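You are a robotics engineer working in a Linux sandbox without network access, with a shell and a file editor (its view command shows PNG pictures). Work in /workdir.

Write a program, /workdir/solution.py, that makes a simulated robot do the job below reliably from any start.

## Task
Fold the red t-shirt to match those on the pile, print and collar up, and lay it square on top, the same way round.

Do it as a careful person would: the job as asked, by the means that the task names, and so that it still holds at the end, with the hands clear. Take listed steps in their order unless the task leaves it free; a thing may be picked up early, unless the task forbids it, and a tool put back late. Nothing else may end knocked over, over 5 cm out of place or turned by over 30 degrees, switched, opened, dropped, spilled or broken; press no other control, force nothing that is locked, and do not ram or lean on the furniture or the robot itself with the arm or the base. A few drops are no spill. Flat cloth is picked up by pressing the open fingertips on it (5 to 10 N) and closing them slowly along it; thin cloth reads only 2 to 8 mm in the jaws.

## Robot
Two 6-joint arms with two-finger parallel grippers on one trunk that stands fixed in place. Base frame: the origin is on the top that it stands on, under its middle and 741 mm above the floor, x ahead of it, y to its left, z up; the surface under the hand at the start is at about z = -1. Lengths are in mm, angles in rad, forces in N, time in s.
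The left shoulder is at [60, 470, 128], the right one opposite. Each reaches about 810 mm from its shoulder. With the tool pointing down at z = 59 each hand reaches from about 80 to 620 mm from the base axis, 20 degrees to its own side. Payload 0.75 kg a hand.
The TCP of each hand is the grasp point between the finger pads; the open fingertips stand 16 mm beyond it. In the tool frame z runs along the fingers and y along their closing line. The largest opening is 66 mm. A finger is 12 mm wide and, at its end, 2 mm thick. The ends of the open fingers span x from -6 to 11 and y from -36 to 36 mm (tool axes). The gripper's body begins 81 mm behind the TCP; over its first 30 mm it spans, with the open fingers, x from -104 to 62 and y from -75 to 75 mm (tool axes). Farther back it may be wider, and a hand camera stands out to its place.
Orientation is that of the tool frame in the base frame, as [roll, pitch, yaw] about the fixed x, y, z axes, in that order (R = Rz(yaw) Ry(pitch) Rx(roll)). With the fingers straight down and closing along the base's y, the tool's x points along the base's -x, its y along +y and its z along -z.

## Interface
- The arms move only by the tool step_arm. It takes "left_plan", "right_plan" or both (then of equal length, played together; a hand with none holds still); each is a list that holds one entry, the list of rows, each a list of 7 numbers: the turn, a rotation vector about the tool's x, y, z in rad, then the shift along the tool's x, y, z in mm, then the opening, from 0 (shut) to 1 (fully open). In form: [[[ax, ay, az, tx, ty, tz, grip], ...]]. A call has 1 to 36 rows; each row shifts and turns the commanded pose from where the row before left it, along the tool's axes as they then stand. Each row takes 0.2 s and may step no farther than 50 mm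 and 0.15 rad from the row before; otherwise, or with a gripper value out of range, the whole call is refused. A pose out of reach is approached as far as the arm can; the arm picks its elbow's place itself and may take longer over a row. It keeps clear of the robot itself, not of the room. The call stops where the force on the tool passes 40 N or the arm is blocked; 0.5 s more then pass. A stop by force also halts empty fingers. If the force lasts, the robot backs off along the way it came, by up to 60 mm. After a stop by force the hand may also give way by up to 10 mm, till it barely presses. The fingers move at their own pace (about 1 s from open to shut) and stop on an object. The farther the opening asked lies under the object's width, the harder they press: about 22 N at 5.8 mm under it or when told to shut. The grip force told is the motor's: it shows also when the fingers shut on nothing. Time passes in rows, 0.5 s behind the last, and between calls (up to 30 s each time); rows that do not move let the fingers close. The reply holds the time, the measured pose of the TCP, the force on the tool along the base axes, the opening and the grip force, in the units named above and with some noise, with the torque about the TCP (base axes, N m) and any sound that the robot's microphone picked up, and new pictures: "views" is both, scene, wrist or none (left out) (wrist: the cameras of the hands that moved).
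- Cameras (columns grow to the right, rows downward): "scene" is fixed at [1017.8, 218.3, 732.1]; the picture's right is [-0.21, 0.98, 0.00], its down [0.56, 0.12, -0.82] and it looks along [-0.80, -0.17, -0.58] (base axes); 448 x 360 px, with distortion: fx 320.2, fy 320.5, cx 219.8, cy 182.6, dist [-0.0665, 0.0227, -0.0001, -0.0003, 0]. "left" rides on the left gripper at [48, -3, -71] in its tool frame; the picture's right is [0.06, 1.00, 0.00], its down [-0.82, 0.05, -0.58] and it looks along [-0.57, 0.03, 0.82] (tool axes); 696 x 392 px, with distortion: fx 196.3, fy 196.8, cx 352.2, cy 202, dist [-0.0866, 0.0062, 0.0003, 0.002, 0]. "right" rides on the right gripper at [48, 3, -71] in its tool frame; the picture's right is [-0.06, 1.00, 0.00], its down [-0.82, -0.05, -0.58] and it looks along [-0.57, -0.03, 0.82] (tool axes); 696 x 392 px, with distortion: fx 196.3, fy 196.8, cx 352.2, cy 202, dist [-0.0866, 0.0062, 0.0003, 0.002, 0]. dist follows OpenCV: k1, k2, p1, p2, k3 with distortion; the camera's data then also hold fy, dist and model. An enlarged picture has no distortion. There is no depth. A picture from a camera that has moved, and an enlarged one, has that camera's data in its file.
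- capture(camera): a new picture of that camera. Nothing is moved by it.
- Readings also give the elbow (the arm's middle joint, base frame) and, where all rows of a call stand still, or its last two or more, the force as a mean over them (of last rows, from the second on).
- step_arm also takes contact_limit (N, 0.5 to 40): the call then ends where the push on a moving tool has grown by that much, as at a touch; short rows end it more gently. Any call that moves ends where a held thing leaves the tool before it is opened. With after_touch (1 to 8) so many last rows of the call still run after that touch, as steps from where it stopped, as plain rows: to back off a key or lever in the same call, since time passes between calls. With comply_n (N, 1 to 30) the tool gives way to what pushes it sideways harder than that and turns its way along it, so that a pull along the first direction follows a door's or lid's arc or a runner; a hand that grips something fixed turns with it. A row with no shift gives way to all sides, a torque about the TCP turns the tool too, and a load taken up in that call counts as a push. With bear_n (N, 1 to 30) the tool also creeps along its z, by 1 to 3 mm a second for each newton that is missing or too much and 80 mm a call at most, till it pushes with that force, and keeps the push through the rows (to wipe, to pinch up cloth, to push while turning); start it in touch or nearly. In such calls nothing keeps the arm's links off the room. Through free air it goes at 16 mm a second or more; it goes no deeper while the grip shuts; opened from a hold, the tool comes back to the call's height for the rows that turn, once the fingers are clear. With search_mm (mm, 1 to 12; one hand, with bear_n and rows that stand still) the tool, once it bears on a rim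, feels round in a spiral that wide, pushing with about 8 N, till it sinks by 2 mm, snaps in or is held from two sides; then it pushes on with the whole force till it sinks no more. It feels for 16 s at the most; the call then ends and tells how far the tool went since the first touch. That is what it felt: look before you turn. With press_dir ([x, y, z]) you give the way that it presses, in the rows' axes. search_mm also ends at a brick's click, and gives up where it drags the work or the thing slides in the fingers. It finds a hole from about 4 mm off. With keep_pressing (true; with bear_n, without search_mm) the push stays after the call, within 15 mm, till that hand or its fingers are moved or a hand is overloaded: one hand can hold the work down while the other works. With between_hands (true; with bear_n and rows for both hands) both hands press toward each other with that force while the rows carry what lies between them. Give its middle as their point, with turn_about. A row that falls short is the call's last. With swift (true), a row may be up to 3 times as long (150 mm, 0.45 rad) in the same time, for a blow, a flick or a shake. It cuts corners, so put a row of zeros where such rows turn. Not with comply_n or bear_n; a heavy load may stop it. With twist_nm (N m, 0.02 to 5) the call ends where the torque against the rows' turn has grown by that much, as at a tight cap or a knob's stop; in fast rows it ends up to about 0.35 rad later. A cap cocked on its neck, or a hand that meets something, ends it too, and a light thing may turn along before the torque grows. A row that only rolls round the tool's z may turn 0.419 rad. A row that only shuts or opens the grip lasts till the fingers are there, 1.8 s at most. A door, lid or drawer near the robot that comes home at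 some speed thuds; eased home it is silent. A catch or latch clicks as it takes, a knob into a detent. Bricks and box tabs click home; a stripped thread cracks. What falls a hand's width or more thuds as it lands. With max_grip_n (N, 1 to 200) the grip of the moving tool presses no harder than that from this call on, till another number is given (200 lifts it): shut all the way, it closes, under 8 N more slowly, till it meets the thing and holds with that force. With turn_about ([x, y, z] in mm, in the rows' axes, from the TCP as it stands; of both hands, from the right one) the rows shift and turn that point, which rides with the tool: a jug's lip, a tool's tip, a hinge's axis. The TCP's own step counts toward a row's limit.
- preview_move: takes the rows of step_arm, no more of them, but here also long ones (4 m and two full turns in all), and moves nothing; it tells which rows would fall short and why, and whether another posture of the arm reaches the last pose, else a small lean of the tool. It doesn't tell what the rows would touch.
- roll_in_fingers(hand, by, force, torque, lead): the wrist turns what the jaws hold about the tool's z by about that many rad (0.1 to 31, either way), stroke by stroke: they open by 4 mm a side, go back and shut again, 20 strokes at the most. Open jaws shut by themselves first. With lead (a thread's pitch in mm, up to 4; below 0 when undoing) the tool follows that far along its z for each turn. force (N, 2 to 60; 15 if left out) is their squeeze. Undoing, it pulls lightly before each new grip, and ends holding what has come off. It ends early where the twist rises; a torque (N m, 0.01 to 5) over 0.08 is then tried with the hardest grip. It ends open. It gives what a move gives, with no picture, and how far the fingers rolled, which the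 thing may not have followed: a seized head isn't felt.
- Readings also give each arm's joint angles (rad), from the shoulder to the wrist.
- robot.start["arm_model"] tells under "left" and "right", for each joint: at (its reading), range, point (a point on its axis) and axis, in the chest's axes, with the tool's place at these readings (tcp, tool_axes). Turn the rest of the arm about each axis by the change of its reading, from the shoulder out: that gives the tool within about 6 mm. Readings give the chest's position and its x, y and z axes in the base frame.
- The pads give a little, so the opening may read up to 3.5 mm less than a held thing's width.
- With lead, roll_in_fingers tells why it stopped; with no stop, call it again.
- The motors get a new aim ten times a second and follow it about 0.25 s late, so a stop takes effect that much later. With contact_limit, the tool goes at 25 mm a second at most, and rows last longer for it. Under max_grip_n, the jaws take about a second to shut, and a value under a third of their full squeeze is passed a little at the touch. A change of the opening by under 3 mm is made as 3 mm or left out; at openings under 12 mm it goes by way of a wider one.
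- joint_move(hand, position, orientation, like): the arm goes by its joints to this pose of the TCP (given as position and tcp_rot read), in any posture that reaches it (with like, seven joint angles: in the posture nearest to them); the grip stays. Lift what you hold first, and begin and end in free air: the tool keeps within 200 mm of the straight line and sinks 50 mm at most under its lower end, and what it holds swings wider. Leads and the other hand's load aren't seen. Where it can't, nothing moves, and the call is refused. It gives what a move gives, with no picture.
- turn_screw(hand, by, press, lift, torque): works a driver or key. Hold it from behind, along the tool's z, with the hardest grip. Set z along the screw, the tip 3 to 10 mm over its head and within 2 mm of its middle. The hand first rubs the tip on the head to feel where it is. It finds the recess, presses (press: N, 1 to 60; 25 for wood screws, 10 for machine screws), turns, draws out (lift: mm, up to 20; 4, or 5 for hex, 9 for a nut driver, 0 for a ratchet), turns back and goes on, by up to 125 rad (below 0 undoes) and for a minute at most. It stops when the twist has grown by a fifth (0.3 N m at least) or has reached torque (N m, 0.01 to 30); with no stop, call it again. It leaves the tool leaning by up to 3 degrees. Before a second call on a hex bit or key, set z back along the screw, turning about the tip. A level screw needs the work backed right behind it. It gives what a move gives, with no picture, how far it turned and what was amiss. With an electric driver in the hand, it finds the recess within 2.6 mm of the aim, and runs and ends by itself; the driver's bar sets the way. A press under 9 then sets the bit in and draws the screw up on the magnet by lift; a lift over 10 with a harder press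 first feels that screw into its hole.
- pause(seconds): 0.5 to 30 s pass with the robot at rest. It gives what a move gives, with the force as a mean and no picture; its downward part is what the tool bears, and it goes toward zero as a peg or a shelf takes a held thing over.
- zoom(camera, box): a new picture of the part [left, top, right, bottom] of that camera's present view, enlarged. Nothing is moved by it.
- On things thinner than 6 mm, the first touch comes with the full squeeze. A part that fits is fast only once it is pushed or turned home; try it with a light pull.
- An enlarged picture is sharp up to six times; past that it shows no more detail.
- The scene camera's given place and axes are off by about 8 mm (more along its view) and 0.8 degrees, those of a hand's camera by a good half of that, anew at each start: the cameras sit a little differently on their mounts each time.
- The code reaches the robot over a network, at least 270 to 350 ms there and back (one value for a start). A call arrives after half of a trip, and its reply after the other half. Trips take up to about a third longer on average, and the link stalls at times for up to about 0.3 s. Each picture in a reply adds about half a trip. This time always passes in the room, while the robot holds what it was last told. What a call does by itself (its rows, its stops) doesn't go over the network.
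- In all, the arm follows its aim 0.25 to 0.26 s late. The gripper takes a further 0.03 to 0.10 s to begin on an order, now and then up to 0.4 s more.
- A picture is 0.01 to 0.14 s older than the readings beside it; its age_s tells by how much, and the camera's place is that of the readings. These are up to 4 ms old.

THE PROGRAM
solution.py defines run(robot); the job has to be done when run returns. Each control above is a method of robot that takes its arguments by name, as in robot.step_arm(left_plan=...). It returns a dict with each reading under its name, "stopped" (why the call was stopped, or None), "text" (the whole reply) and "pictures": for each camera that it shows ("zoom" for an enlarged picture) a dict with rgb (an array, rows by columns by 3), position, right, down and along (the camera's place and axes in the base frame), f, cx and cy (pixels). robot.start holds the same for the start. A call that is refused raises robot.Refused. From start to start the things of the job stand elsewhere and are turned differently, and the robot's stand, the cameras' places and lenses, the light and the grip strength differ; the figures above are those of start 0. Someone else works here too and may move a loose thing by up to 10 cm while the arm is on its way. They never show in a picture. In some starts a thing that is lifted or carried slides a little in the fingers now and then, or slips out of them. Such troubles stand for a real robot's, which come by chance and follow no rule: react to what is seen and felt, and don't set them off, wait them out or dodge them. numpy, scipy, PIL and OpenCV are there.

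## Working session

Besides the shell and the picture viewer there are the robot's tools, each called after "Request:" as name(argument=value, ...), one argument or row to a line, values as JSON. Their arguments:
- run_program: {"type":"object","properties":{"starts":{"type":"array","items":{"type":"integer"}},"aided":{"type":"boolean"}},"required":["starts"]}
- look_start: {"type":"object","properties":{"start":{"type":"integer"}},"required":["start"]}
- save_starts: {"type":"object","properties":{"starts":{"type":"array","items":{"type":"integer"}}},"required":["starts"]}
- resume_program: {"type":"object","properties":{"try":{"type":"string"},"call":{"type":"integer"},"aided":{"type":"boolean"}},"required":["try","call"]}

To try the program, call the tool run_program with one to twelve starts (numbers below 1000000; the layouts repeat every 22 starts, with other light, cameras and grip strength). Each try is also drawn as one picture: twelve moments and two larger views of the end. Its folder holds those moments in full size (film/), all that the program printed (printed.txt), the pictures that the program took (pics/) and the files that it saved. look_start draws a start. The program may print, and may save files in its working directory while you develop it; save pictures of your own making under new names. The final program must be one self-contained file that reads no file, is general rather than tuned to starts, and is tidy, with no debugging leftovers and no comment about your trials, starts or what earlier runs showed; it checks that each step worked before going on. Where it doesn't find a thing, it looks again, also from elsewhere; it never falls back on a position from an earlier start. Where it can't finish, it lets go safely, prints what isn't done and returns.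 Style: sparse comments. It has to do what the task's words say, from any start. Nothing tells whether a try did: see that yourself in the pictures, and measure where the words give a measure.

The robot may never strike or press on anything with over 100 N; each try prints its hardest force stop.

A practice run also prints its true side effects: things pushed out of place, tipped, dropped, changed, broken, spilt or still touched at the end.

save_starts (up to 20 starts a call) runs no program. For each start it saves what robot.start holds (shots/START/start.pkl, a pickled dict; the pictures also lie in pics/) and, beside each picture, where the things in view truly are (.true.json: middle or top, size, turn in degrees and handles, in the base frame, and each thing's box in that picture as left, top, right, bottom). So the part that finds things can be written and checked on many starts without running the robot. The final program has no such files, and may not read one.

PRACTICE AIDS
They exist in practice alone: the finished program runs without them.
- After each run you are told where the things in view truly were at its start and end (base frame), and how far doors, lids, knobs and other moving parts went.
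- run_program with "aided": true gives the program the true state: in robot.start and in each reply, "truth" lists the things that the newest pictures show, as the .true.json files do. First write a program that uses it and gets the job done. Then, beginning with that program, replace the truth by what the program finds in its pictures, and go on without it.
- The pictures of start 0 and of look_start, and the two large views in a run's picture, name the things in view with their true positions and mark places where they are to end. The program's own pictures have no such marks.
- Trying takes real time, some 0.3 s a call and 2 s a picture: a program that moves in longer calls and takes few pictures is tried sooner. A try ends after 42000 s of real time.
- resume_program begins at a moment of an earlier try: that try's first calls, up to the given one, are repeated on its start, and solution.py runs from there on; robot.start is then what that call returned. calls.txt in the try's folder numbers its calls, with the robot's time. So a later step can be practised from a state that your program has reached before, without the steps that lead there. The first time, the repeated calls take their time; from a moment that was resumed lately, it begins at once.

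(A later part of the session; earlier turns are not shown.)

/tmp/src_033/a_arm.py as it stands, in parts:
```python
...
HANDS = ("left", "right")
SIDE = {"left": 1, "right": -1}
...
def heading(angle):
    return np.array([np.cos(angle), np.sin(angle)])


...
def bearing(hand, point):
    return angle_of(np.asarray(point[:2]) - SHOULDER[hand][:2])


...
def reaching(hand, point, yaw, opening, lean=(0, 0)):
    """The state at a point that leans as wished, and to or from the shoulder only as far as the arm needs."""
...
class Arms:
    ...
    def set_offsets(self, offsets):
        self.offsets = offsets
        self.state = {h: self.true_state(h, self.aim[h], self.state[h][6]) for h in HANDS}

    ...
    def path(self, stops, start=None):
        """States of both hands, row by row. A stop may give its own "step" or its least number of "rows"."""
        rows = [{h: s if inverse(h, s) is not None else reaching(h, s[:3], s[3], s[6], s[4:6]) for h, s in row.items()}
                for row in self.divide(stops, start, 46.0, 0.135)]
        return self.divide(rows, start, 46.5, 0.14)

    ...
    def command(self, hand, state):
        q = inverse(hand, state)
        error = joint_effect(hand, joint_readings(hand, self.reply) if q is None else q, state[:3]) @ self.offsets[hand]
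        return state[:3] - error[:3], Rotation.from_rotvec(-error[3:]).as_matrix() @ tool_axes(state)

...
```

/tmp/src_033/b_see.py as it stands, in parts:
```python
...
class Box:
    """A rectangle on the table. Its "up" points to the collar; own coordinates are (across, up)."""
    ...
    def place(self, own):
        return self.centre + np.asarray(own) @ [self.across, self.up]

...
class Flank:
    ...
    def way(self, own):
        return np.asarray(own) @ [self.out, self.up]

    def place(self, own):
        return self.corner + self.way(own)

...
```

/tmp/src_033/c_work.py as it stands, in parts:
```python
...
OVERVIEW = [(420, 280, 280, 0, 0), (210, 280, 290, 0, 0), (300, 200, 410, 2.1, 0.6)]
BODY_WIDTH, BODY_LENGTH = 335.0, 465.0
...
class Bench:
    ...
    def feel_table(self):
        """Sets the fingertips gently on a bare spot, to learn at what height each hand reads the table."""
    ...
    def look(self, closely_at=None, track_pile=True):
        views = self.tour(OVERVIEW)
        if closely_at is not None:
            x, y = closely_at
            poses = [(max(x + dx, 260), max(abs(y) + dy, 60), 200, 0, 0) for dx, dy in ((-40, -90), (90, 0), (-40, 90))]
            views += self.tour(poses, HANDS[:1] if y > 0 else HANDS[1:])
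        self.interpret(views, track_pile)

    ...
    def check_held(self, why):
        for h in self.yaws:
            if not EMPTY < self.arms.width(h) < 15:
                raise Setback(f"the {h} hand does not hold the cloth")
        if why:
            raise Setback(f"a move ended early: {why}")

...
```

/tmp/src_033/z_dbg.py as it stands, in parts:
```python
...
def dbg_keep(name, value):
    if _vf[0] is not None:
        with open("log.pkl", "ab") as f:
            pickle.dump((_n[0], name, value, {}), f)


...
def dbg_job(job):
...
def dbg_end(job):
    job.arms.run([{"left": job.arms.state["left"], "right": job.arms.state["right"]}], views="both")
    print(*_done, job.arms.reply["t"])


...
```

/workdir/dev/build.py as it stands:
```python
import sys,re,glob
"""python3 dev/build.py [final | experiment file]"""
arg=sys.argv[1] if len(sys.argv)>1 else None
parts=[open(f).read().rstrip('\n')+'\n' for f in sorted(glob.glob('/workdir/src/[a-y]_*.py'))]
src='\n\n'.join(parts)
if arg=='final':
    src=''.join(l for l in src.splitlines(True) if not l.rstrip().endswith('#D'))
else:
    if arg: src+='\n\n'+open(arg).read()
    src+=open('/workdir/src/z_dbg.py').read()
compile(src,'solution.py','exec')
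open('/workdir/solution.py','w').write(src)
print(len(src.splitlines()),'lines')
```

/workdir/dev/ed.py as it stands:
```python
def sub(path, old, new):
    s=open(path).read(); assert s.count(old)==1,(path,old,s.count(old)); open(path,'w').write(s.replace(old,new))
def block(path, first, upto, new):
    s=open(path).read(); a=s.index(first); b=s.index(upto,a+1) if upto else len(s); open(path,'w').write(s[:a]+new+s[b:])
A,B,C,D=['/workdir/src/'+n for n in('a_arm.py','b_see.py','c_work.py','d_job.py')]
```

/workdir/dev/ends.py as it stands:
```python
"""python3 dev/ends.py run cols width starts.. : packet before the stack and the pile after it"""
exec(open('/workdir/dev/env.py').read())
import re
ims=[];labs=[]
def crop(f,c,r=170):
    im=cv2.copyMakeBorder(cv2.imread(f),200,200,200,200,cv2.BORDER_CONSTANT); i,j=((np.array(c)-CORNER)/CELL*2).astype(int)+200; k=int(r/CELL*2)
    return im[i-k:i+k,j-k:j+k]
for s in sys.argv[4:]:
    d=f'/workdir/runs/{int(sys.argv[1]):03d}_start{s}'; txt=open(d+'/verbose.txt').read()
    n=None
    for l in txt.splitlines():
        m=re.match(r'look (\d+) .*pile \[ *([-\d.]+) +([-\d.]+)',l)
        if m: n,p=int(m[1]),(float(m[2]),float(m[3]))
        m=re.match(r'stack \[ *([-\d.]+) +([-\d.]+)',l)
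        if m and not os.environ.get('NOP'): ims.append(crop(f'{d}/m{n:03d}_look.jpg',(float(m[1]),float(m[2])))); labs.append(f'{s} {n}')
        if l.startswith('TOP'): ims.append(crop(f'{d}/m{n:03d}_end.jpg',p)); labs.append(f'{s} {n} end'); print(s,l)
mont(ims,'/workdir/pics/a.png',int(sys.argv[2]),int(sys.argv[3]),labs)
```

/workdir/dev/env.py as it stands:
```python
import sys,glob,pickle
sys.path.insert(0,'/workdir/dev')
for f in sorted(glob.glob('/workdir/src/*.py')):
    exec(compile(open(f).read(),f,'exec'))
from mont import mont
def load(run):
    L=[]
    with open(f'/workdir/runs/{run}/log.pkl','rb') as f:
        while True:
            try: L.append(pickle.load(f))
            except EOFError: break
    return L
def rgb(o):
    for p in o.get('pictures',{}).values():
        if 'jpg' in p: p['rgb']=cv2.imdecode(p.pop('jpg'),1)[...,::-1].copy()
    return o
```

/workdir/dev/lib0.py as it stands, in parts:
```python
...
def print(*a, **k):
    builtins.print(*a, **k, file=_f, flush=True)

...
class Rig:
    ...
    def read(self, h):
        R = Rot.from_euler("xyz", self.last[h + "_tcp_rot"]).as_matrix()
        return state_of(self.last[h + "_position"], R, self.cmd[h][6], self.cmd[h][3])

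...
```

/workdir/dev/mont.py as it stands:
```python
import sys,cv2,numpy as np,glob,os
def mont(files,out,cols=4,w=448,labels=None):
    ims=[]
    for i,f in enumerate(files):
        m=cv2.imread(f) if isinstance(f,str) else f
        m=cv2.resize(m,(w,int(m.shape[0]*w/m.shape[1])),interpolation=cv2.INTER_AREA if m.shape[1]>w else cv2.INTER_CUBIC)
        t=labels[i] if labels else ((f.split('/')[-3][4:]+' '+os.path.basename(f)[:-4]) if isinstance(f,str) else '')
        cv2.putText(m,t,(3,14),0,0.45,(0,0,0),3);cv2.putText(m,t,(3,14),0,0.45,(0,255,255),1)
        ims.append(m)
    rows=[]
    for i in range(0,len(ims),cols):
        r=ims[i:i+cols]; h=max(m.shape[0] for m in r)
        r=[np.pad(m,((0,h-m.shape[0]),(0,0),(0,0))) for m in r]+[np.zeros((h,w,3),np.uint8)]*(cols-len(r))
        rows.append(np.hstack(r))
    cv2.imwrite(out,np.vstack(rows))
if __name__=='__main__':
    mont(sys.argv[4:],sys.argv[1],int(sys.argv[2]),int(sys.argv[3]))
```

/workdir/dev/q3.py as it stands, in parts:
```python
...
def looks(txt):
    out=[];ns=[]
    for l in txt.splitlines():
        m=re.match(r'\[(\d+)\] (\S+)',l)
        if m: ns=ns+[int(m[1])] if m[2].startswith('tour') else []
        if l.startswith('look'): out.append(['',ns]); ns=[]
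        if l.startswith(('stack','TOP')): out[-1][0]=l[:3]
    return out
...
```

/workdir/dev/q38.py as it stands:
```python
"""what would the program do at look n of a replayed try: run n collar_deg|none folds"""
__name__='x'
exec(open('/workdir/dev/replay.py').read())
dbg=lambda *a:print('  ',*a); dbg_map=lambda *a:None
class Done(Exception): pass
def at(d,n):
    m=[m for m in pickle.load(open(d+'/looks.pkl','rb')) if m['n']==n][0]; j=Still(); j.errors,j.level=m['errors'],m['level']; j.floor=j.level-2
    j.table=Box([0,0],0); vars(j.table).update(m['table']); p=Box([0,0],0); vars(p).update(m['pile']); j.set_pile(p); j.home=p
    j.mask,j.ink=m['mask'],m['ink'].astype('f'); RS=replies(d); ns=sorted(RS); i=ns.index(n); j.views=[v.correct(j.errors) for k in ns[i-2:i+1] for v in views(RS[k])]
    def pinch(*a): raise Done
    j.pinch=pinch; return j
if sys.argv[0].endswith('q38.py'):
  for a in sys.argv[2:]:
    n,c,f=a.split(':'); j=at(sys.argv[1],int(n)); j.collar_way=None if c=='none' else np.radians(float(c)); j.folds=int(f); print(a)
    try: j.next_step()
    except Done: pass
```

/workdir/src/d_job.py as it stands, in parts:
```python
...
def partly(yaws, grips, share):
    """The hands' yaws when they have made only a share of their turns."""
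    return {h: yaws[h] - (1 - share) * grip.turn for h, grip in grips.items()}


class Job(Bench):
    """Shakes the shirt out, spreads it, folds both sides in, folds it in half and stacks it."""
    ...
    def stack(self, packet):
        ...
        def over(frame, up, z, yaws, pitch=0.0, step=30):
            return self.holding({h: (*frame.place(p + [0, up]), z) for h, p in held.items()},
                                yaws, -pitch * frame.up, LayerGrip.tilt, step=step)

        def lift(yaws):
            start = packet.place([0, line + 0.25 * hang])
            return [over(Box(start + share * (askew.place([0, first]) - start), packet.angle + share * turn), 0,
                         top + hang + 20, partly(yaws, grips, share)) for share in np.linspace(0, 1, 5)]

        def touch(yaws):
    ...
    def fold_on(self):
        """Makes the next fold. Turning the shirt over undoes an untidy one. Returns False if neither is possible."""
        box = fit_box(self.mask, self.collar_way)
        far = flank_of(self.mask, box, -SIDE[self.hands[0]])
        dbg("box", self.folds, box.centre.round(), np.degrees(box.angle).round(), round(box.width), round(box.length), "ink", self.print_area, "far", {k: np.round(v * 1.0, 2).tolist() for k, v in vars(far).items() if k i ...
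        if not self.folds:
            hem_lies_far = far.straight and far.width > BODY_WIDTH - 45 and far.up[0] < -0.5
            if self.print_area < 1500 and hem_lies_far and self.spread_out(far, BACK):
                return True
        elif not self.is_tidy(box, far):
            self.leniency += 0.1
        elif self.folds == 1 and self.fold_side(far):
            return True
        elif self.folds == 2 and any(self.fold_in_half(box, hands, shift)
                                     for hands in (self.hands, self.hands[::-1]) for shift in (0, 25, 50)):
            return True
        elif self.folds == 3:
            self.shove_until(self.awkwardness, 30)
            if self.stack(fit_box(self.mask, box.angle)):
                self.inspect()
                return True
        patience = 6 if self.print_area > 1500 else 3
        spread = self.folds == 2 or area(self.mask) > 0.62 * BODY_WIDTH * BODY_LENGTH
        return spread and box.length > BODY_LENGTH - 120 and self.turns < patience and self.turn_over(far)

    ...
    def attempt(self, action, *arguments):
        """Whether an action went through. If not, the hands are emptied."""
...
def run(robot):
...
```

View /workdir/pics/a.png

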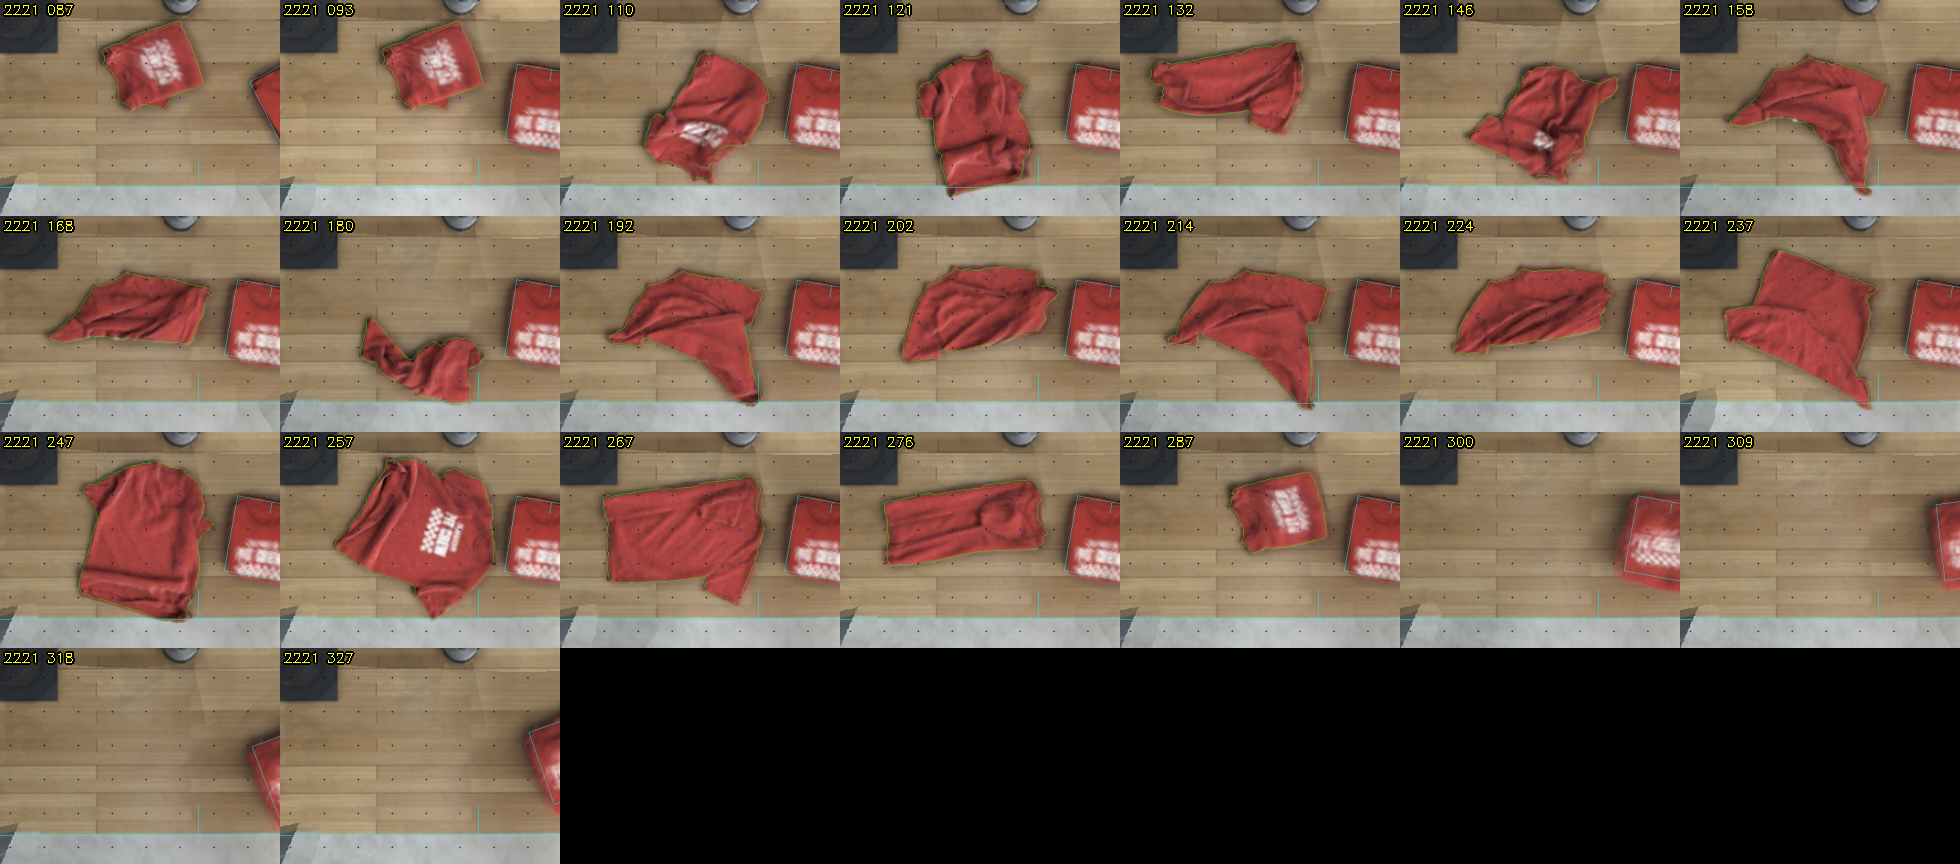

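```bash
cd /workdir && python3 dev/q38.py runs/033_start2221 87:283:3 93:283:3 2>&1 | cut -c1-330; NOP=1 python3 dev/ends.py 033 5 380 2211 2212 2213 2214 2215 2216 2217 2218 2220 2221
```

```text
87:283:3
   box 3 [208. -79.] 291.0 206 248 ink 10431.25 far {'corner': [67.47, 1.58], 'angle': 5.07, 'width': 204.8, 'length': 253.14, 'whole': 0.0}
   tidy 3 [-0.12 -0.04  0.18  0.79  0.13]
   shove {'left': array([309.86884253, 469.56242683,   2.9631384 ,   2.03743517,   0.15746046,  -0.31257991,   1.        ])} 149 0 [322. 247.] -193.0
Traceback (most recent call last):
  File "/workdir/src/a_arm.py", line 271, in run
    self.reply = self.robot.step_arm(**plans, **options | ({"views": "none"} if rows else {}))
                 ^^^^^^^^^^^^^^^^^^^
AttributeError: type object 'R' has no attribute 'step_arm'

During handling of the above exception, another exception occurred:

Traceback (most recent call last):
  File "/workdir/dev/q38.py", line 15, in <module>
    try: j.next_step()
         ~~~~~~~~~~~^^
  File "/workdir/src/d_job.py", line 560, in next_step
    done = self.fold_on()
  File "/workdir/src/d_job.py", line 540, in fold_on
    self.shove_until(self.awkwardness, 30)
    ~~~~~~~~~~~~~~~~^^^^^^^^^^^^^^^^^^^^^^
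  File "/workdir/src/d_job.py", line 463, in shove_until
    if cost(self.pile) < enough or not self.shove(cost, **options):
                                       ~~~~~~~~~~^^^^^^^^^^^^^^^^^
  File "/workdir/src/d_job.py", line 445, in shove
    self.arms.travel({h: self.aside(h) for h in HANDS} | stops[0], views="both")
    ~~~~~~~~~~~~~~~~^^^^^^^^^^^^^^^^^^^^^^^^^^^^^^^^^^^^^^^^^^^^^^^^^^^^^^^^^^^^
  File "/workdir/src/a_arm.py", line 297, in travel
    self.move(*next((r for r in routes if self.is_free(r)), routes[-1]), **options)
    ~~~~~~~~~^^^^^^^^^^^^^^^^^^^^^^^^^^^^^^^^^^^^^^^^^^^^^^^^^^^^^^^^^^^^^^^^^^^^^^
  File "/workdir/src/a_arm.py", line 288, in move
    why = self.run(stops, **options)
  File "/workdir/src/a_arm.py", line 272, in run
    except self.robot.Refused as refusal:
           ^^^^^^^^^^^^^^^^^^
AttributeError: type object 'R' has no attribute 'Refused'
2211 TOP [-3. -7.] 230 242 -9 62 [ 2. 28.] [14. 20. 22.  6.]
2212 TOP [  2. -10.] 214 217 0 68 [ 6. 32.] [ -0.   6.   5. -13.]
2213 TOP [-29. -35.] 210 229 0 62 [-26.   1.] [ 31. -22.  38. -27.]
2214 TOP [-8. -1.] 218 220 -4 62 [-11.  42.] [17.  2.  2.  6.]
2215 TOP [17. -2.] 227 237 -1 66 [14. 33.] [ 1. 25.  7.  5.]
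2216 TOP [-4. -4.] 209 225 3 66 [-12.  37.] [10. -1.  4.  6.]
2217 TOP [-4. -1.] 230 233 4 62 [-2. 34.] [20.  9.  5. 11.]
2218 TOP [-6. -4.] 213 222 1 64 [ 2. 38.] [11.  4.  3. -3.]
2220 TOP [-5. -6.] 224 238 1 60 [-0. 39.] [16. 11. 14.  7.]
2221 TOP [-3. -7.] 216 244 0 62 [-4. 29.] [ 9.  6. 16.  8.]
```

View /workdir/pics/a.png

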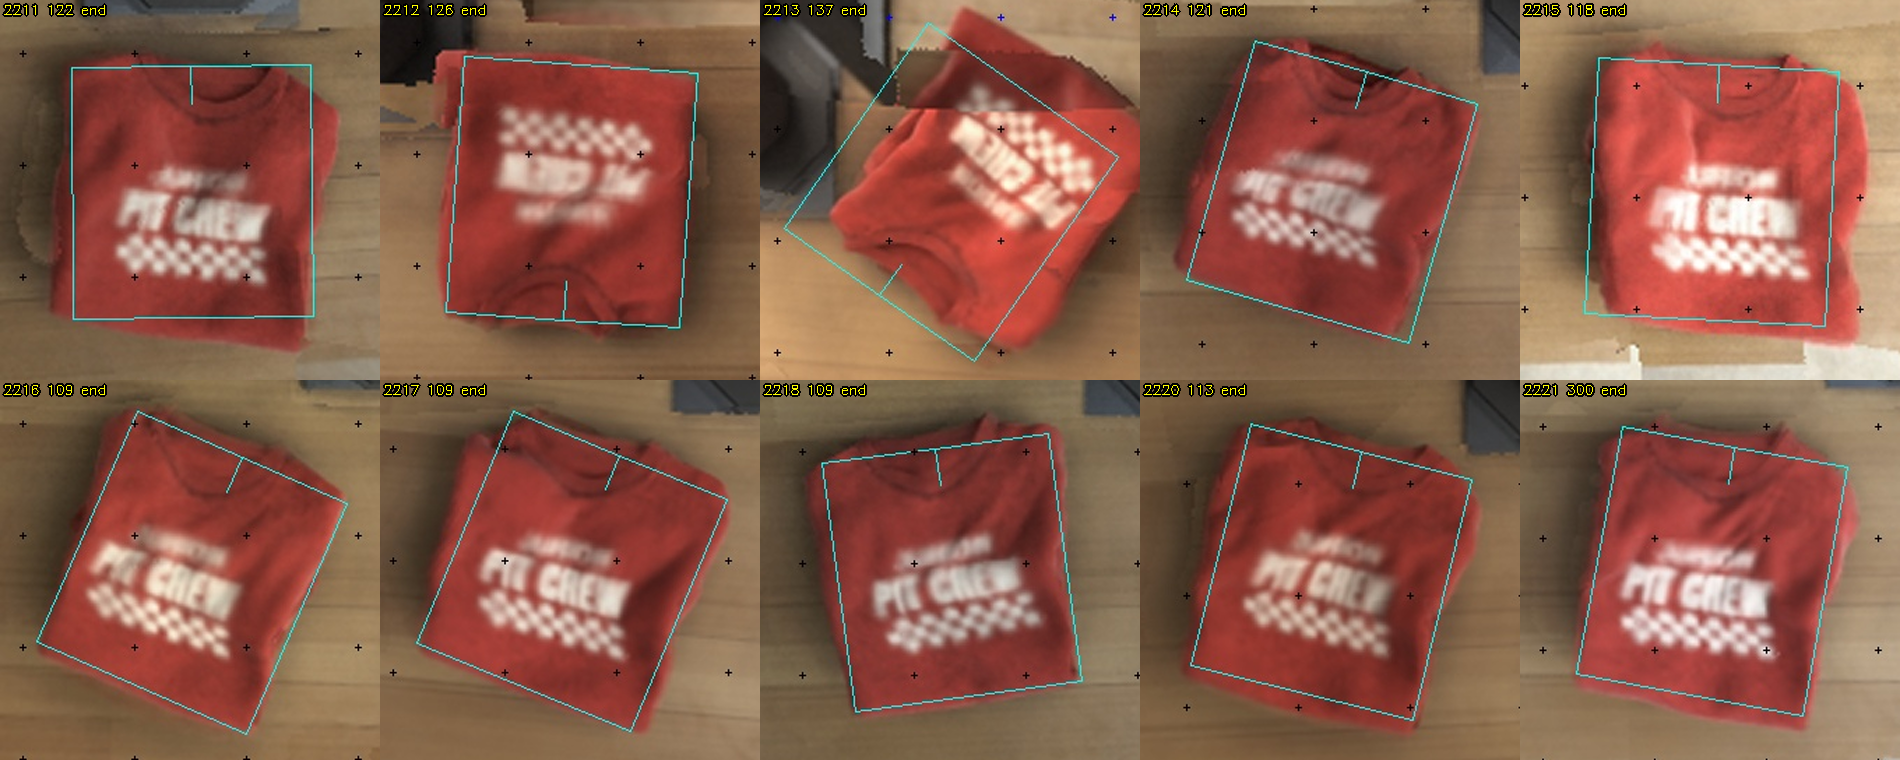

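```bash
cd /workdir && python3 dev/q38.py runs/033_start2221 93:283:3 287:283:3 2>&1 | cut -c1-420; cat runs/033_start2213/verbose.txt | tail -5; grep -h "^fold_in_half" runs/03[01]*/verbose.txt | cut -c1-200 | head -30; grep -h "^stack" runs/03[01]*/verbose.txt | cut -c1-60 | tr '\n' ' '
```

```text
93:283:3
   box 3 [207. -78.] 291.0 206 247 ink 9943.75 far {'corner': [67.44, 4.42], 'angle': 5.05, 'width': 204.68, 'length': 252.28, 'whole': 0.0}
   tidy 3 [ 0.03  0.26  0.16  0.79 -0.01]
   stack [207.15074072 -78.4851865 ] 5.078908123303499 205.97047074119772 247.01431564911644 -2.098995157511517 {'left': np.float64(103.87435476020727), 'right': np.float64(-100.57868256482455)} 169 -43
   no plan (186, [('left', [134.0, -60.0], 3), ('right', [246.0, -17.0], 62)]) 
   [-3.3 -0.2] stop 2 ['left hit'] {'left': [129.1, -29.4, 227.4, -1.5, 0.2, -0.2], 'right': [280.2, -21.8, 227.4, 1.6, -0.2, 0.1]} 
   [-3.  -0.4] stop 2 ['left hit'] {'left': [130.2, -3.1, 227.4, -1.4, 0.2, -0.1], 'right': [283.0, -11.6, 227.4, 1.3, -0.1, 0.1]} 
   [-3. -3.] stop 2 ['left hit'] {'left': [130.2, -3.1, 227.4, -1.4, 0.2, -0.1], 'right': [283.0, -11.6, 227.4, -1.4, -0.1, 0.1]}
   pairs [(464, [332.0, -140.0], [158.0, -228.0]), (430, [332.0, -48.0], [158.0, -228.0]), (372, [260.0, 65.0], [158.0, -228.0])]
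   shake_out [195.  -52.5] -25.0 3 172
   plan 2.59 1 ["stop 1 each other {'left': [319.0, -134.3, 67.7, -3.4, 0.4, -0.4], 'right': [206.9, -237.4, 67.7, 1.1, 0.1, 0.3]}"] {'left': [318.61, -138.23, -5.04, -4.05, 0.24, -0.32, 0.72], 'right': [164.49, -215.37, -5.04, 1.05, 0.2, 0.35, 0.72]}
287:283:3
   box 3 [251. -60.] 282.0 205 248 ink 10787.5 far {'corner': [123.92, 38.61], 'angle': 4.93, 'width': 205.85, 'length': 252.9, 'whole': 0.0}
   tidy 3 [-0.11  0.26 -0.19  0.55 -0.05]
   stack [250.55903584 -59.57623831] 4.9218284906240095 204.66742453062224 247.9404972439645 -1.9593688173519705 {'left': np.float64(102.04754442995645), 'right': np.float64(-103.02013189636753)} 174 -45
   plan 0.28 0 [] {'left': [156.27, -34.67, -5.04, -1.36, 0.2, 0.04, 0.82], 'right': [327.51, 1.73, -5.04, 1.78, -0.2, -0.04, 0.82]}
look 106 area 48056.25 pile [ 156. -245.] -35 208 224
look 112 area 47787.5 pile [ 156. -245.] -35 208 224
look 128 area 37781.25 pile [ 156. -245.] -35 208 224
look 137 area 0.0 pile [ 156. -245.] -35 208 224
TOP [-29. -35.] 210 229 0 62 [-26.   1.] [ 31. -22.  38. -27.]
fold_in_half [283. 166.] 207 467 238.40167199410712 {'right': array([ 86.14893824, 196.85836847]), 'left': array([-88.14228281, 183.7393877 ])} 310 164.93686745670686
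fold_in_half [273. 158.] 205 467 235.36158351286682 {'right': array([ 82.06459922, 193.08529156]), 'left': array([-71.01254182, 184.05701283])} 305 164.7825523038386
fold_in_half [ 277. -179.] 204 443 226.01649447173244 {'left': array([-82.47306443, 187.99259034]), 'right': array([ 86.39555984, 178.52623027])} 320 104.11369779393544
fold_in_half [ 287. -164.] 209 453 231.30662804777663 {'left': array([-89.25986493, 196.05730552]), 'right': array([ 85.06001764, 176.00475489])} 320 89.38424117716363
fold_in_half [ 274. -162.] 198 451 225.6929754080366 {'left': array([-80.70238835, 186.63260241]), 'right': array([ 88.49814044, 179.64369649])} 295 86.98599454497503
fold_in_half [ 283. -179.] 208 450 228.0749730363466 {'left': array([-78.85246922, 195.57773816]), 'right': array([ 89.86166283, 180.59395079])} 320 101.25556454433843
fold_in_half [ 271. -169.] 193 459 232.3241023060645 {'left': array([-79.30644245, 185.57938266]), 'right': array([ 84.75277609, 187.66935021])} 310 89.12380823817585
fold_in_half [ 285. -194.] 200 449 232.0385939380108 {'left': array([-79.71163713, 191.13812335]), 'right': array([ 80.31958836, 187.11472919])} 335 96.4334530311985
fold_in_half [ 276. -181.] 202 442 225.27776387179716 {'left': array([-82.30368337, 188.37435024]), 'right': array([ 89.97022112, 173.93299965])} 320 123.7570419664512
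fold_in_half [ 296. -183.] 207 447 225.72160177568355 {'left': array([-90.09766868, 192.4652268 ]), 'right': array([ 87.09321116, 170.96064257])} 310 100.23426245909582
fold_in_half [ 270. -165.] 205 466 235.13701275279814 {'left': array([-80.33067898, 183.46640012]), 'right': array([ 88.6320456 , 185.09011149])} 310 81.86211867580789
fold_in_half [278. 167.] 203 467 235.18405886658434 {'right': array([ 84.13293229, 192.11174219]), 'left': array([-85.23429437, 191.69953581])} 320 81.55753867633933
fold_in_half [275. 171.] 190 457 231.65847776031856 {'right': array([ 76.98666404, 187.37033877]), 'left': array([-80.92633558, 189.46477669])} 310 90.85403174224348
fold_in_half [273. 162.] 193 460 231.44687484649094 {'right': array([ 77.6118011 , 192.14611554]), 'left': array([-78.4967728, 189.8428026])} 300 86.43139882998844
fold_in_half [284. 173.] 192 452 227.49993235855243 {'right': array([ 76.54853705, 185.54147485]), 'left': array([-85.46142338, 191.97634256])} 310 94.17163143783347
fold_in_half [280. 171.] 199 458 229.72772751381575 {'right': array([ 79.70057745, 190.59700487]), 'left': array([-84.59567366, 188.68346666])} 320 92.99569468056484
fold_in_half [273. 174.] 195 466 238.07609506324118 {'right': array([ 78.05937723, 195.08031283]), 'left': array([-82.23733751, 194.67896256])} 320 80.35806680887907
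fold_in_half [ 276. -182.] 202 451 231.9961649487626 {'left': array([-81.62979141, 195.51939637]), 'right': array([ 88.67439575, 179.06481537])} 325 113.04634874691112
fold_in_half [ 282. -175.] 196 444 226.37730904031855 {'left': array([-78.84300134, 183.82985878]), 'right': array([ 83.4233703 , 186.62393124])} 310 95.37137929240367
fold_in_half [282. 167.] 193 463 235.23180855595444 {'right': array([ 77.83716732, 193.36407622]), 'left': array([-80.46275216, 193.91623881])} 310 85.60919765442554
fold_in_half [ 276. -171.] 208 461 236.02117662381502 {'left': array([-83.61897086, 198.04809936]), 'right': array([ 86.49905259, 177.11183966])} 315 90.95069910599938
fold_in_half [ 274. -183.] 191 445 228.36341071301766 {'left': array([-75.83303025, 186.31913322]), 'right': array([ 79.26796631, 175.19413757])} 320 103.08492681661079
fold_in_half [ 279. -178.] 198 463 232.25257396561742 {'left': array([-80.61078524, 198.53388837]), 'right': array([ 82.7512867 , 185.28304267])} 330 88.40528050457999
stack [231.31603888 -62.03805249] 4.925165091330466 209.4158 stack [235.2442905  -44.39890243] 5.010981321976894 221.3255 stack [267.89148601 -59.44510149] 4.766579656062754 202.7775 stack [252.49571599 -54.31241017] 4.911063789386315 217.6116 stack [240.24007748 -59.94300459] 4.909611010349421 197.1765 stack [244.56228379 -57.40022856] 5.060717316277786 210.2397 stack [241.21876007 -93.36456901] 5.018685158391719 215.9399 stack [235.47107415 -43.9399825 ] 4.770264741602541 214.4059 stack [230.98432079  44.79309744] 1.2806065762836332 211.014 stack [262.26122747  49.01232769] 1.5238240207570095 212.588 stack [247.25616457  42.36628663] 1.4231529007142838 204.725 stack [272.30617783  59.77147498] 1.5232839287648618 202.157 stack [254.41533991  51.69950442] 1.3242964026069721 206.832 stack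 [248.10994419  27.22238966] 1.3374359164748137 202.102 stack [241.43279621 -71.26296126] 5.010157521818414 208.6694 stack [265.09162197 -69.763514  ] 4.732148543220482 199.9367 stack [275.61769997  35.19137201] 1.5281241630933733 203.064 stack [259.81267543 -26.12580591] 4.904760028176608 219.4617 stack [245.26020194 -52.66293418] 4.767438217495248 208.0067 stack [229.55057639 -33.36441125] 4.974616311041537 206.8266 
```

```bash
cd /workdir && cat runs/033_start2219/pics/062_left.json | cut -c1-500; echo; sed -n 34,62p runs/033_start2219/calls.txt | cut -d' ' -f1,2,4 | tr '\n' ';'; echo; sed -n 34,62p runs/032_start2204/calls.txt | cut -d' ' -f1,2,4 | tr '\n' ';'; ls dev/*.py | tr '\n' ' '; grep -l "def experiment" dev/*.py
```

```text
{"position": [279.6, 214.5, 511.3], "right": [-0.8753, -0.4643, -0.1349], "down": [-0.4709, 0.8819, 0.0209], "along": [0.1093, 0.0818, -0.9907], "f": 196.3, "cx": 352.2, "cy": 202.0, "fy": 196.8, "dist": [-0.0866, 0.0062, 0.0003, 0.002, 0], "model": "radial", "age_s": 0.113}

34 130.3 step_arm;35 134.8 step_arm;36 143.7 step_arm;37 145.8 step_arm;38 147.7 step_arm;39 149.6 step_arm;40 153.9 step_arm;41 160.8 step_arm;42 163.7 step_arm;43 166.7 step_arm;44 169.0 step_arm;45 173.4 step_arm;46 180.8 step_arm;47 182.8 step_arm;48 184.7 step_arm;49 186.6 step_arm;50 191.9 step_arm;51 199.7 step_arm;52 202.8 step_arm;53 205.5 step_arm;54 207.7 step_arm;55 212.1 step_arm;56 216.1 step_arm;57 218.2 step_arm;58 220.0 step_arm;59 222.7 step_arm;60 226.7 step_arm;61 229.9 step_arm;62 233.2 step_arm;
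34 133.8 step_arm;35 144.6 step_arm;36 146.6 step_arm;37 148.4 step_arm;38 150.4 step_arm;39 154.4 step_arm;40 161.0 step_arm;41 163.8 step_arm;42 166.9 step_arm;43 169.2 step_arm;44 173.8 step_arm;45 181.4 step_arm;46 183.4 step_arm;47 185.3 step_arm;48 187.5 step_arm;49 192.3 step_arm;50 199.4 step_arm;51 202.7 step_arm;52 205.3 step_arm;53 207.5 step_arm;54 212.1 step_arm;55 219.2 step_arm;56 221.3 step_arm;57 223.2 step_arm;58 225.8 step_arm;59 229.2 step_arm;60 232.6 step_arm;61 236.1 step_arm;62 238.2 step_arm;dev/alll.py dev/ba.py dev/ba2.py dev/build.py dev/cam.py dev/e1.py dev/e2.py dev/e3.py dev/e4.py dev/e5.py dev/e6.py dev/e7.py dev/ed.py dev/ends.py dev/env.py dev/fake.py dev/fin.py dev/lib0.py dev/looks.py dev/mk.py dev/mont.py dev/pics.py dev/q1.py dev/q10.py dev/q11.py dev/q12.py dev/q13.py dev/q14.py dev/q15.py dev/q16.py dev/q17.py dev/q2.py dev/q20.py dev/q21.py dev/q22.py dev/q23.py dev/q24.py dev/q25.py dev/q26.py dev/q27.py dev/q28.py dev/q29.py dev/q3.py dev/q30.py dev/q31.py dev/q32.py dev/q33.py dev/q34.py dev/q35.py dev/q36.py dev/q37.py dev/q38.py dev/q39.py dev/q4.py dev/q5.py dev/q6.py dev/q7.py dev/q8.py dev/q9.py dev/replay.py dev/res.py dev/show.py dev/stages.py dev/stands.py dev/t1.py dev/t2.py dev/t3.py dev/t4.py dev/t5.py dev/t6.py dev/t7.py dev/t8.py dev/tr.py dev/tr2.py dev/widths.py dev/e3.py
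dev/e4.py
dev/e6.py
dev/e7.py
dev/res.py
```

```bash
cd /workdir && cat > dev/res2.py <<'E'
"""python3 dev/res2.py run look collar_deg|none folds steps [VAR] : experiment file for resuming a replayed try"""
import sys,pickle,numpy as np
d,n,c,f,steps=sys.argv[1:6]; ms=pickle.load(open(d+'/looks.pkl','rb')); m=[m for m in ms if m['n']==int(n)][0]; t,p,h=m['table'],m['pile'],ms[0]['pile']
open('/workdir/dev/e8.py','w').write(f'''
VAR = {sys.argv[6] if len(sys.argv)>6 else {}}


def experiment(robot):
    job = Job(robot)
    dbg_job(job)
    job.errors, job.level = np.array({m['errors'].round(5).tolist()}), {float(m['level'])}
    job.arms.set_offsets({{"left": job.errors[:6], "right": job.errors[12:18]}})
    job.table = Box({t['centre'].tolist()}, {float(t['angle'])}, {float(t['width'])}, {float(t['length'])})
    dbg_keep("calibration", (job.errors, job.level, vars(job.table)))
    x, y, z, yaw, lean = OVERVIEW[2]
    for h in HANDS:
        p = [x, y * SIDE[h], z]
        job.arms.state[h] = reaching(h, p, yaw * SIDE[h], 1, lean * heading(bearing(h, p)))
        job.arms.aim[h] = job.arms.command(h, job.arms.state[h])
    job.pile = Box({p['centre'].tolist()}, {float(p['angle'])}, {float(p['width'])}, {float(p['length'])})
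    job.pile.height = {float(p['height'])}
    job.home = Box({h['centre'].tolist()}, {float(h['angle'])})
    job.collar_way, job.folds, job.leniency = {None if c=='none' else float(np.radians(float(c)))}, {f}, VAR.get("leniency", 1)
    job.look()
    if "floor" in VAR:
        job.floor = job.level + VAR["floor"]
    else:
        job.feel_table()
    dbg("felt", job.floor - job.level)
    carry = job.carry
    if VAR.get("pictures"):
        job.carry = lambda *stops, **o: job.check_held(job.arms.run(stops, views="both"))
    for i in range({steps}):
        job.attempt(job.next_step)
        if job.stacked:
            break
        job.attempt(job.look)
        if job.folds >= VAR.get("until", 9):
            break
    dbg_end(job)
''')
E
python3 - <<'E'
exec(open('/workdir/dev/ed.py').read())
sub(D,'''            start = packet.place([0, line + 0.25 * hang])
            return [over(Box(start + share * (askew.place([0, first]) - start), packet.angle + share * turn), 0,
                         top + hang + 20, partly(yaws, grips, share)) for share in np.linspace(0, 1, 5)]
''','''            way = np.linspace(packet.place([0, line + 0.25 * hang]), askew.place([0, first]), 5)
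            way[1:-1, 0] = way[1:-1, 0].clip(240)
            return [over(Box(point, packet.angle + share * turn), 0, top + hang + 20, partly(yaws, grips, share))
                    for point, share in zip(way, np.linspace(0, 1, 5))]
''')
sub(D,"box.length > BODY_LENGTH - 120 and","box.length > (345 if self.turns else 285) and")
E
python3 dev/q38.py runs/033_start2221 93:283:3 2>&1 | cut -c1-300 | tail -2;  python3 dev/q38.py runs/033_start2219 213:170:0 254:170:0 275:170:0 190:170:0 2>&1 | cut -c1-200 | grep -v pairs; python3 dev/res2.py runs/033_start2219 62 170 0 1 "{'pictures':1}" && python3 dev/build.py dev/e8.py
```

```text
   stack [207.15074072 -78.4851865 ] 5.078908123303499 205.97047074119772 247.01431564911644 -2.098995157511517 {'left': np.float64(103.87435476020727), 'right': np.float64(-100.57868256482455)} 169 -43
   plan 0.48 0 [] {'left': [108.59, -69.72, -5.04, -1.2, 0.15, 0.17, 0.82], 'right': [271.45, -7.2, -5.04, 1.94, -0.19, -0.07, 0.82]}
213:170:0
   box 0 [312. -79.] 165.0 353 314 ink 10400.0 far {'corner': [509.03, 42.47], 'angle': 2.86, 'width': 345.57, 'length': 314.93, 'whole': 0.0}
   turn_over -60 [ 225. -405.] 98.0 48 55 436 435
   plan 0.73 0 [] {'right': [485.17, -5.11, -4.08, 1.29, 0.03, 0.3, 0.62], 'left': [205.49, 65.09, -4.08, 1.04, 0.05, -0.03, 0.65]}
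254:170:0
   box 0 [295. -96.] 170.0 353 325 ink 10906.25 far {'corner': [483.58, 44.49], 'angle': 2.97, 'whole': 0.0}
   turn_over -60 [ 225. -405.] 98.0 47 55 444 435
   plan 0.73 0 [] {'right': [472.01, -8.52, -4.08, 1.4, -0.01, 0.31, 0.62], 'left': [174.84, 37.89, -4.08, 1.13, 0.05, -0.03, 0.65]}
275:170:0
   box 0 [312. -94.] 169.0 350 330 ink 10725.0 far {'corner': [508.09, 41.96], 'angle': 2.94, 'width': 339.48, 'length': 349.9, 'whole': 0.0}
   turn_over -61 [ 225. -405.] 98.0 44 55 437 436
   plan 0.93 0 [] {'right': [487.73, -8.31, -4.08, 1.37, 0.02, 0.4, 0.62], 'left': [194.99, 42.01, -4.08, 1.09, 0.05, -0.03, 0.65]}
190:170:0
   box 0 [329. -59.] 166.0 330 297 ink 8762.5 far {'corner': [511.63, 57.27], 'angle': 2.89, 'width': 342.83, 'length': 321.02, 'whole': 0.0}
   shake_out [150.  -67.5] -10.0 7 339
   plan 0.57 0 [] {'left': [307.47, 125.66, -4.08, -1.27, 0.12, -0.38, 0.72], 'right': [189.76, -192.46, -4.08, 0.8, 0.28, 0.29, 0.72]}
1826 lines
```

Request:
resume_program(
  try="033_start2219",
  call=45,
  aided=true,
)

```text
start 2219: the program ran to its end; ended at 186 s after 3 calls; force stops 1, the hardest at 40 N; side effects: js pile was pushed out of place; picture: runs/034_start2219/film.png
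truly, at the start (base frame, mm): red t-shirt middle [260.0, -254.0, 28.0], its own corners (two of the hem, then the upper outer ends) [[336.0, -279.0, -1.0], [273.0, -226.0, 2.0], [278.0, -169.0, -1.0], [309.0, -346.0, -1.0]], the middle of its top edge [163.0, -222.0, 7.0], 18% lying open; folded red t-shirt middle [285.0, 202.0, 29.0], turned 120.0 degrees; folded red t-shirt middle [279.0, 194.0, 8.0], turned 117.0 degrees
truly, at the end (base frame, mm): red t-shirt middle [290.0, -67.0, 6.0], its own corners (two of the hem, then the upper outer ends) [[422.0, -273.0, 18.0], [495.0, 39.0, 17.0], [218.0, 134.0, 3.0], [180.0, -271.0, -1.0]], the middle of its top edge [111.0, -18.0, 0.0], 68% lying open; folded red t-shirt middle [261.0, 266.0, 29.0], turned 104.0 degrees; folded red t-shirt middle [251.0, 254.0, 8.0], turned 101.0 degrees
CRASH AttributeError: 'Box' object has no attribute 'print'
real 485 s
```

```bash
cd /workdir && sed -i 's/^    job.home = Box/    job.pile.print, job.pile.mask = job.pile.centre, job.pile.distance(GRID) < 0\n    job.home = Box/' dev/res2.py && python3 dev/res2.py runs/033_start2219 62 170 0 1 "{'pictures':1}" && python3 dev/build.py dev/e8.py
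```

```text
1827 lines
```

Request:
resume_program(
  try="033_start2219",
  call=45,
  aided=true,
)

```text
start 2219: the program ran to its end; ended at 244 s after 17 calls; force stops 0; side effects: js pile was pushed out of place; picture: runs/035_start2219/film.png
truly, at the start (base frame, mm): red t-shirt middle [260.0, -254.0, 28.0], its own corners (two of the hem, then the upper outer ends) [[336.0, -279.0, -1.0], [273.0, -226.0, 2.0], [278.0, -169.0, -1.0], [309.0, -346.0, -1.0]], the middle of its top edge [163.0, -222.0, 7.0], 18% lying open; folded red t-shirt middle [285.0, 202.0, 29.0], turned 120.0 degrees; folded red t-shirt middle [279.0, 194.0, 8.0], turned 117.0 degrees
truly, at the end (base frame, mm): red t-shirt middle [297.0, -141.0, 3.0], its own corners (two of the hem, then the upper outer ends) [[464.0, -379.0, -1.0], [269.0, -393.0, 11.0], [301.0, -27.0, 14.0], [513.0, 7.0, 2.0]], the middle of its top edge [235.0, 66.0, -1.0], 74% lying open; folded red t-shirt middle [261.0, 266.0, 29.0], turned 104.0 degrees; folded red t-shirt middle [251.0, 254.0, 8.0], turned 101.0 degrees
turn 243.7
real 383 s
```

```bash
cd /workdir && cut -c1-230 runs/035_start2219/verbose.txt | grep -v tour; ls runs/035_start2219/pics | grep scene.png
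```

```text
look 3 area 119468.75 pile [259. 268.] -169.0 205 221 36 [0. 0.]
[4] feel_table<experiment t=190.1 real=18 rows=16 stops so far: 1, the hardest at 40 N | l [349 492 123] e[ 0 -1  1] F[1 0 2] w40.0 | r [ 343 -405  123] e[1 4 2] F[2 1 2] w41.3
[5] feel_table<experiment t=199.1 real=25 rows=23 stops so far: 1, the hardest at 40 N stopped in row 23 (right hand): the force on the tool changed by as much as was asked; the commanded pose now  | l [349 492 -14] e[ 3 -2  8] F[
felt {'left': np.float64(-3.6), 'right': np.float64(-1.0)}
[6] feel_table<experiment t=200.5 real=27 rows=3 stops so far: 1, the hardest at 40 N | l [349 492 123] e[-2  1 -7] F[ 1  1 -3] w40.0 | r [ 343 -405  123] e[-4  1 -9] F[ 0  0 -3] w38.6
felt -2.303486523118163
box 0 [286. -71.] 166.0 344 359 ink 10112.5 far {'corner': [502.32, 50.14], 'angle': 2.89, 'width': 340.95, 'length': 369.72, 'whole': 0.0}
turn_over -60 [ 225. -405.] 98.0 47 55 425 435
plan 0.73 0 [] {'right': [479.09, 2.14, -4.38, 1.32, 0.02, 0.31, 0.62], 'left': [172.62, 75.12, -4.38, 1.08, 0.05, -0.03, 0.65]}
[7] pinch<take t=204.2 real=32 rows=11 stops so far: 1, the hardest at 40 N | l [173  75 121] e[-1  6 -5] F[-2  5  0] w43.0 | r [479   2 121] e[-3 -1 -7] F[ -9 -10  -2] w41.4
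[8] close_on<pinch t=206.5 real=36 rows=4 stops so far: 1, the hardest at 40 N | l [173  75  11] e[-1  1 -1] F[0 0 2] w43.0 | r [479   2  11] e[-4 -3 -6] F[-7 -8  0] w41.4
[9] close_on<pinch t=208.9 real=60 rows=5 stops so far: 1, the hardest at 40 N | l [173  74  -6] e[0 0 3] F[-2  2 10] w42.7 | r [482   4 -10] e[-2 -3 10] F[-14 -15  15] w39.4
[10] close_on<pinch t=211.6 real=96 rows=2 stops so far: 1, the hardest at 40 N | l [173  74  24] e[  2   8 -14] F[ 1  0 -4] w2.2 | r [482   4  20] e[ -6  -1 -18] F[11 11  0] w3.4
[11] <lambda><handle t=216.3 real=148 rows=19 stops so far: 1, the hardest at 40 N | l [366  25 391] e[-5  0 -4] F[-3  3 -2] w2.2 | r [ 420 -358  391] e[ 7  4 -6] F[8 4 7] w3.4
[12] <lambda><handle t=223.9 real=250 rows=31 stops so far: 1, the hardest at 40 N | l [168  -3  12] e[ 3  2 -2] F[ 0 -2  3] w2.2 | r [ 222 -386   12] e[0 0 3] F[ 4  3 -1] w3.4
[13] let_go<handle t=231.9 real=368 rows=9 stops so far: 1, the hardest at 40 N | l [165  22 149] e[  1   3 -18] F[ 1 -1 -2] w29.1 | r [ 226 -411  149] e[-3 -1 -5] F[ 1  0 -3] w29.3
look 16 area 132706.25 pile [259. 267.] -168.0 203 221 36 [ -2. -59.]
[17] dbg_end<experiment t=243.7 real=383 rows=1 stops so far: 1, the hardest at 40 N | l [300 200 410] e[-4  0 -4] F[-2  3 -4] w65.9 | r [ 300 -200  410] e[-2 -1 -2] F[-3 -3 -5] w65.9
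067_scene.png
070_scene.png
080_scene.png
081_scene.png
086_scene.png
087_scene.png
```

```bash
cd /workdir && python3 - <<'E'
import sys,glob,cv2; sys.path.insert(0,'dev')
from mont import mont
d='runs/035_start2219'
ims=[cv2.imread(f'{d}/pics/{n}_scene.png')[0:290,40:415] for n in('080','081')]+[cv2.imread(f)[130:640,200:860] for f in sorted(glob.glob(d+'/m*.jpg'))[1:]]
mont(ims,'pics/a.png',4,480,['']*len(ims))
E
```

```text
(no output)
```

View /workdir/pics/a.png

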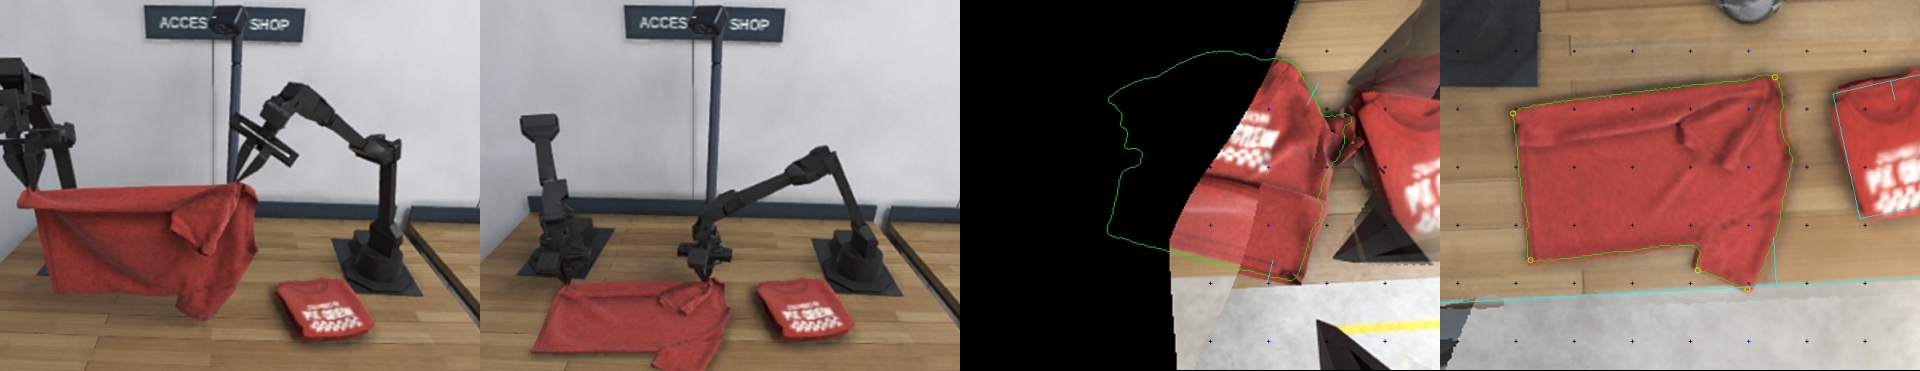

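```bash
cd /workdir && cat > solution.py <<'E'
def run(robot):
    print([l for l in robot.start["text"].splitlines() if "position" in l or "width" in l or "force" in l])
    for c in ("scene", "left", "right"):
        robot.capture(camera=c)
    raise SystemExit
E
```

```text
(no output)
```

Request:
resume_program(
  try="033_start2219",
  call=50,
)

```text
start 2219: the program ran to its end; ended at 194 s after 3 calls; force stops 0; side effects: js pile was pushed out of place; js tee is still touched; picture: runs/036_start2219/film.png
truly, at the start (base frame, mm): red t-shirt middle [260.0, -254.0, 28.0], its own corners (two of the hem, then the upper outer ends) [[336.0, -279.0, -1.0], [273.0, -226.0, 2.0], [278.0, -169.0, -1.0], [309.0, -346.0, -1.0]], the middle of its top edge [163.0, -222.0, 7.0], 18% lying open; folded red t-shirt middle [285.0, 202.0, 29.0], turned 120.0 degrees; folded red t-shirt middle [279.0, 194.0, 8.0], turned 117.0 degrees
truly, at the end (base frame, mm): red t-shirt middle [380.0, -133.0, 259.0], its own corners (two of the hem, then the upper outer ends) [[378.0, -377.0, 120.0], [454.0, -365.0, 355.0], [436.0, 5.0, 280.0], [319.0, -48.0, 42.0]], the middle of its top edge [392.0, 57.0, 281.0], 24% lying open
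['left_position: [359.7, 47.1, 414.2]', 'left_force: [-1.6, 0.5, 0.9]', 'left_mean force: [-0.39, 0.0, 1.17]', 'left_gripper_width: 2.2', 'left_grip_force: 19.8', 'right_position: [423.7, -356.5, 402.2]', 'right_force: [8.7, 3.1, 8.3]', 'right_mean force: [7.24, 2.65, 7.01]', 'right_gripper_width: 2.9', 'right_grip_force: 19.9', 'chest position: [-0.1, -0.2, 128.0]']
```

```bash
cd /workdir && python3 dev/build.py final; python3 - <<'E'
import sys,glob,cv2; sys.path.insert(0,'dev')
import numpy as np
d='runs/036_start2219'
fs=sorted(glob.glob(d+'/pics/*.png'))[-3:]; print(fs)
ims=[cv2.imread(f) for f in fs]
cv2.imwrite('pics/a.png',np.hstack([cv2.resize(i,(int(i.shape[1]*392/i.shape[0]),392)) for i in ims]))
E
```

```text
1610 lines
['runs/036_start2219/pics/076_scene.png', 'runs/036_start2219/pics/077_left.png', 'runs/036_start2219/pics/078_right.png']
```

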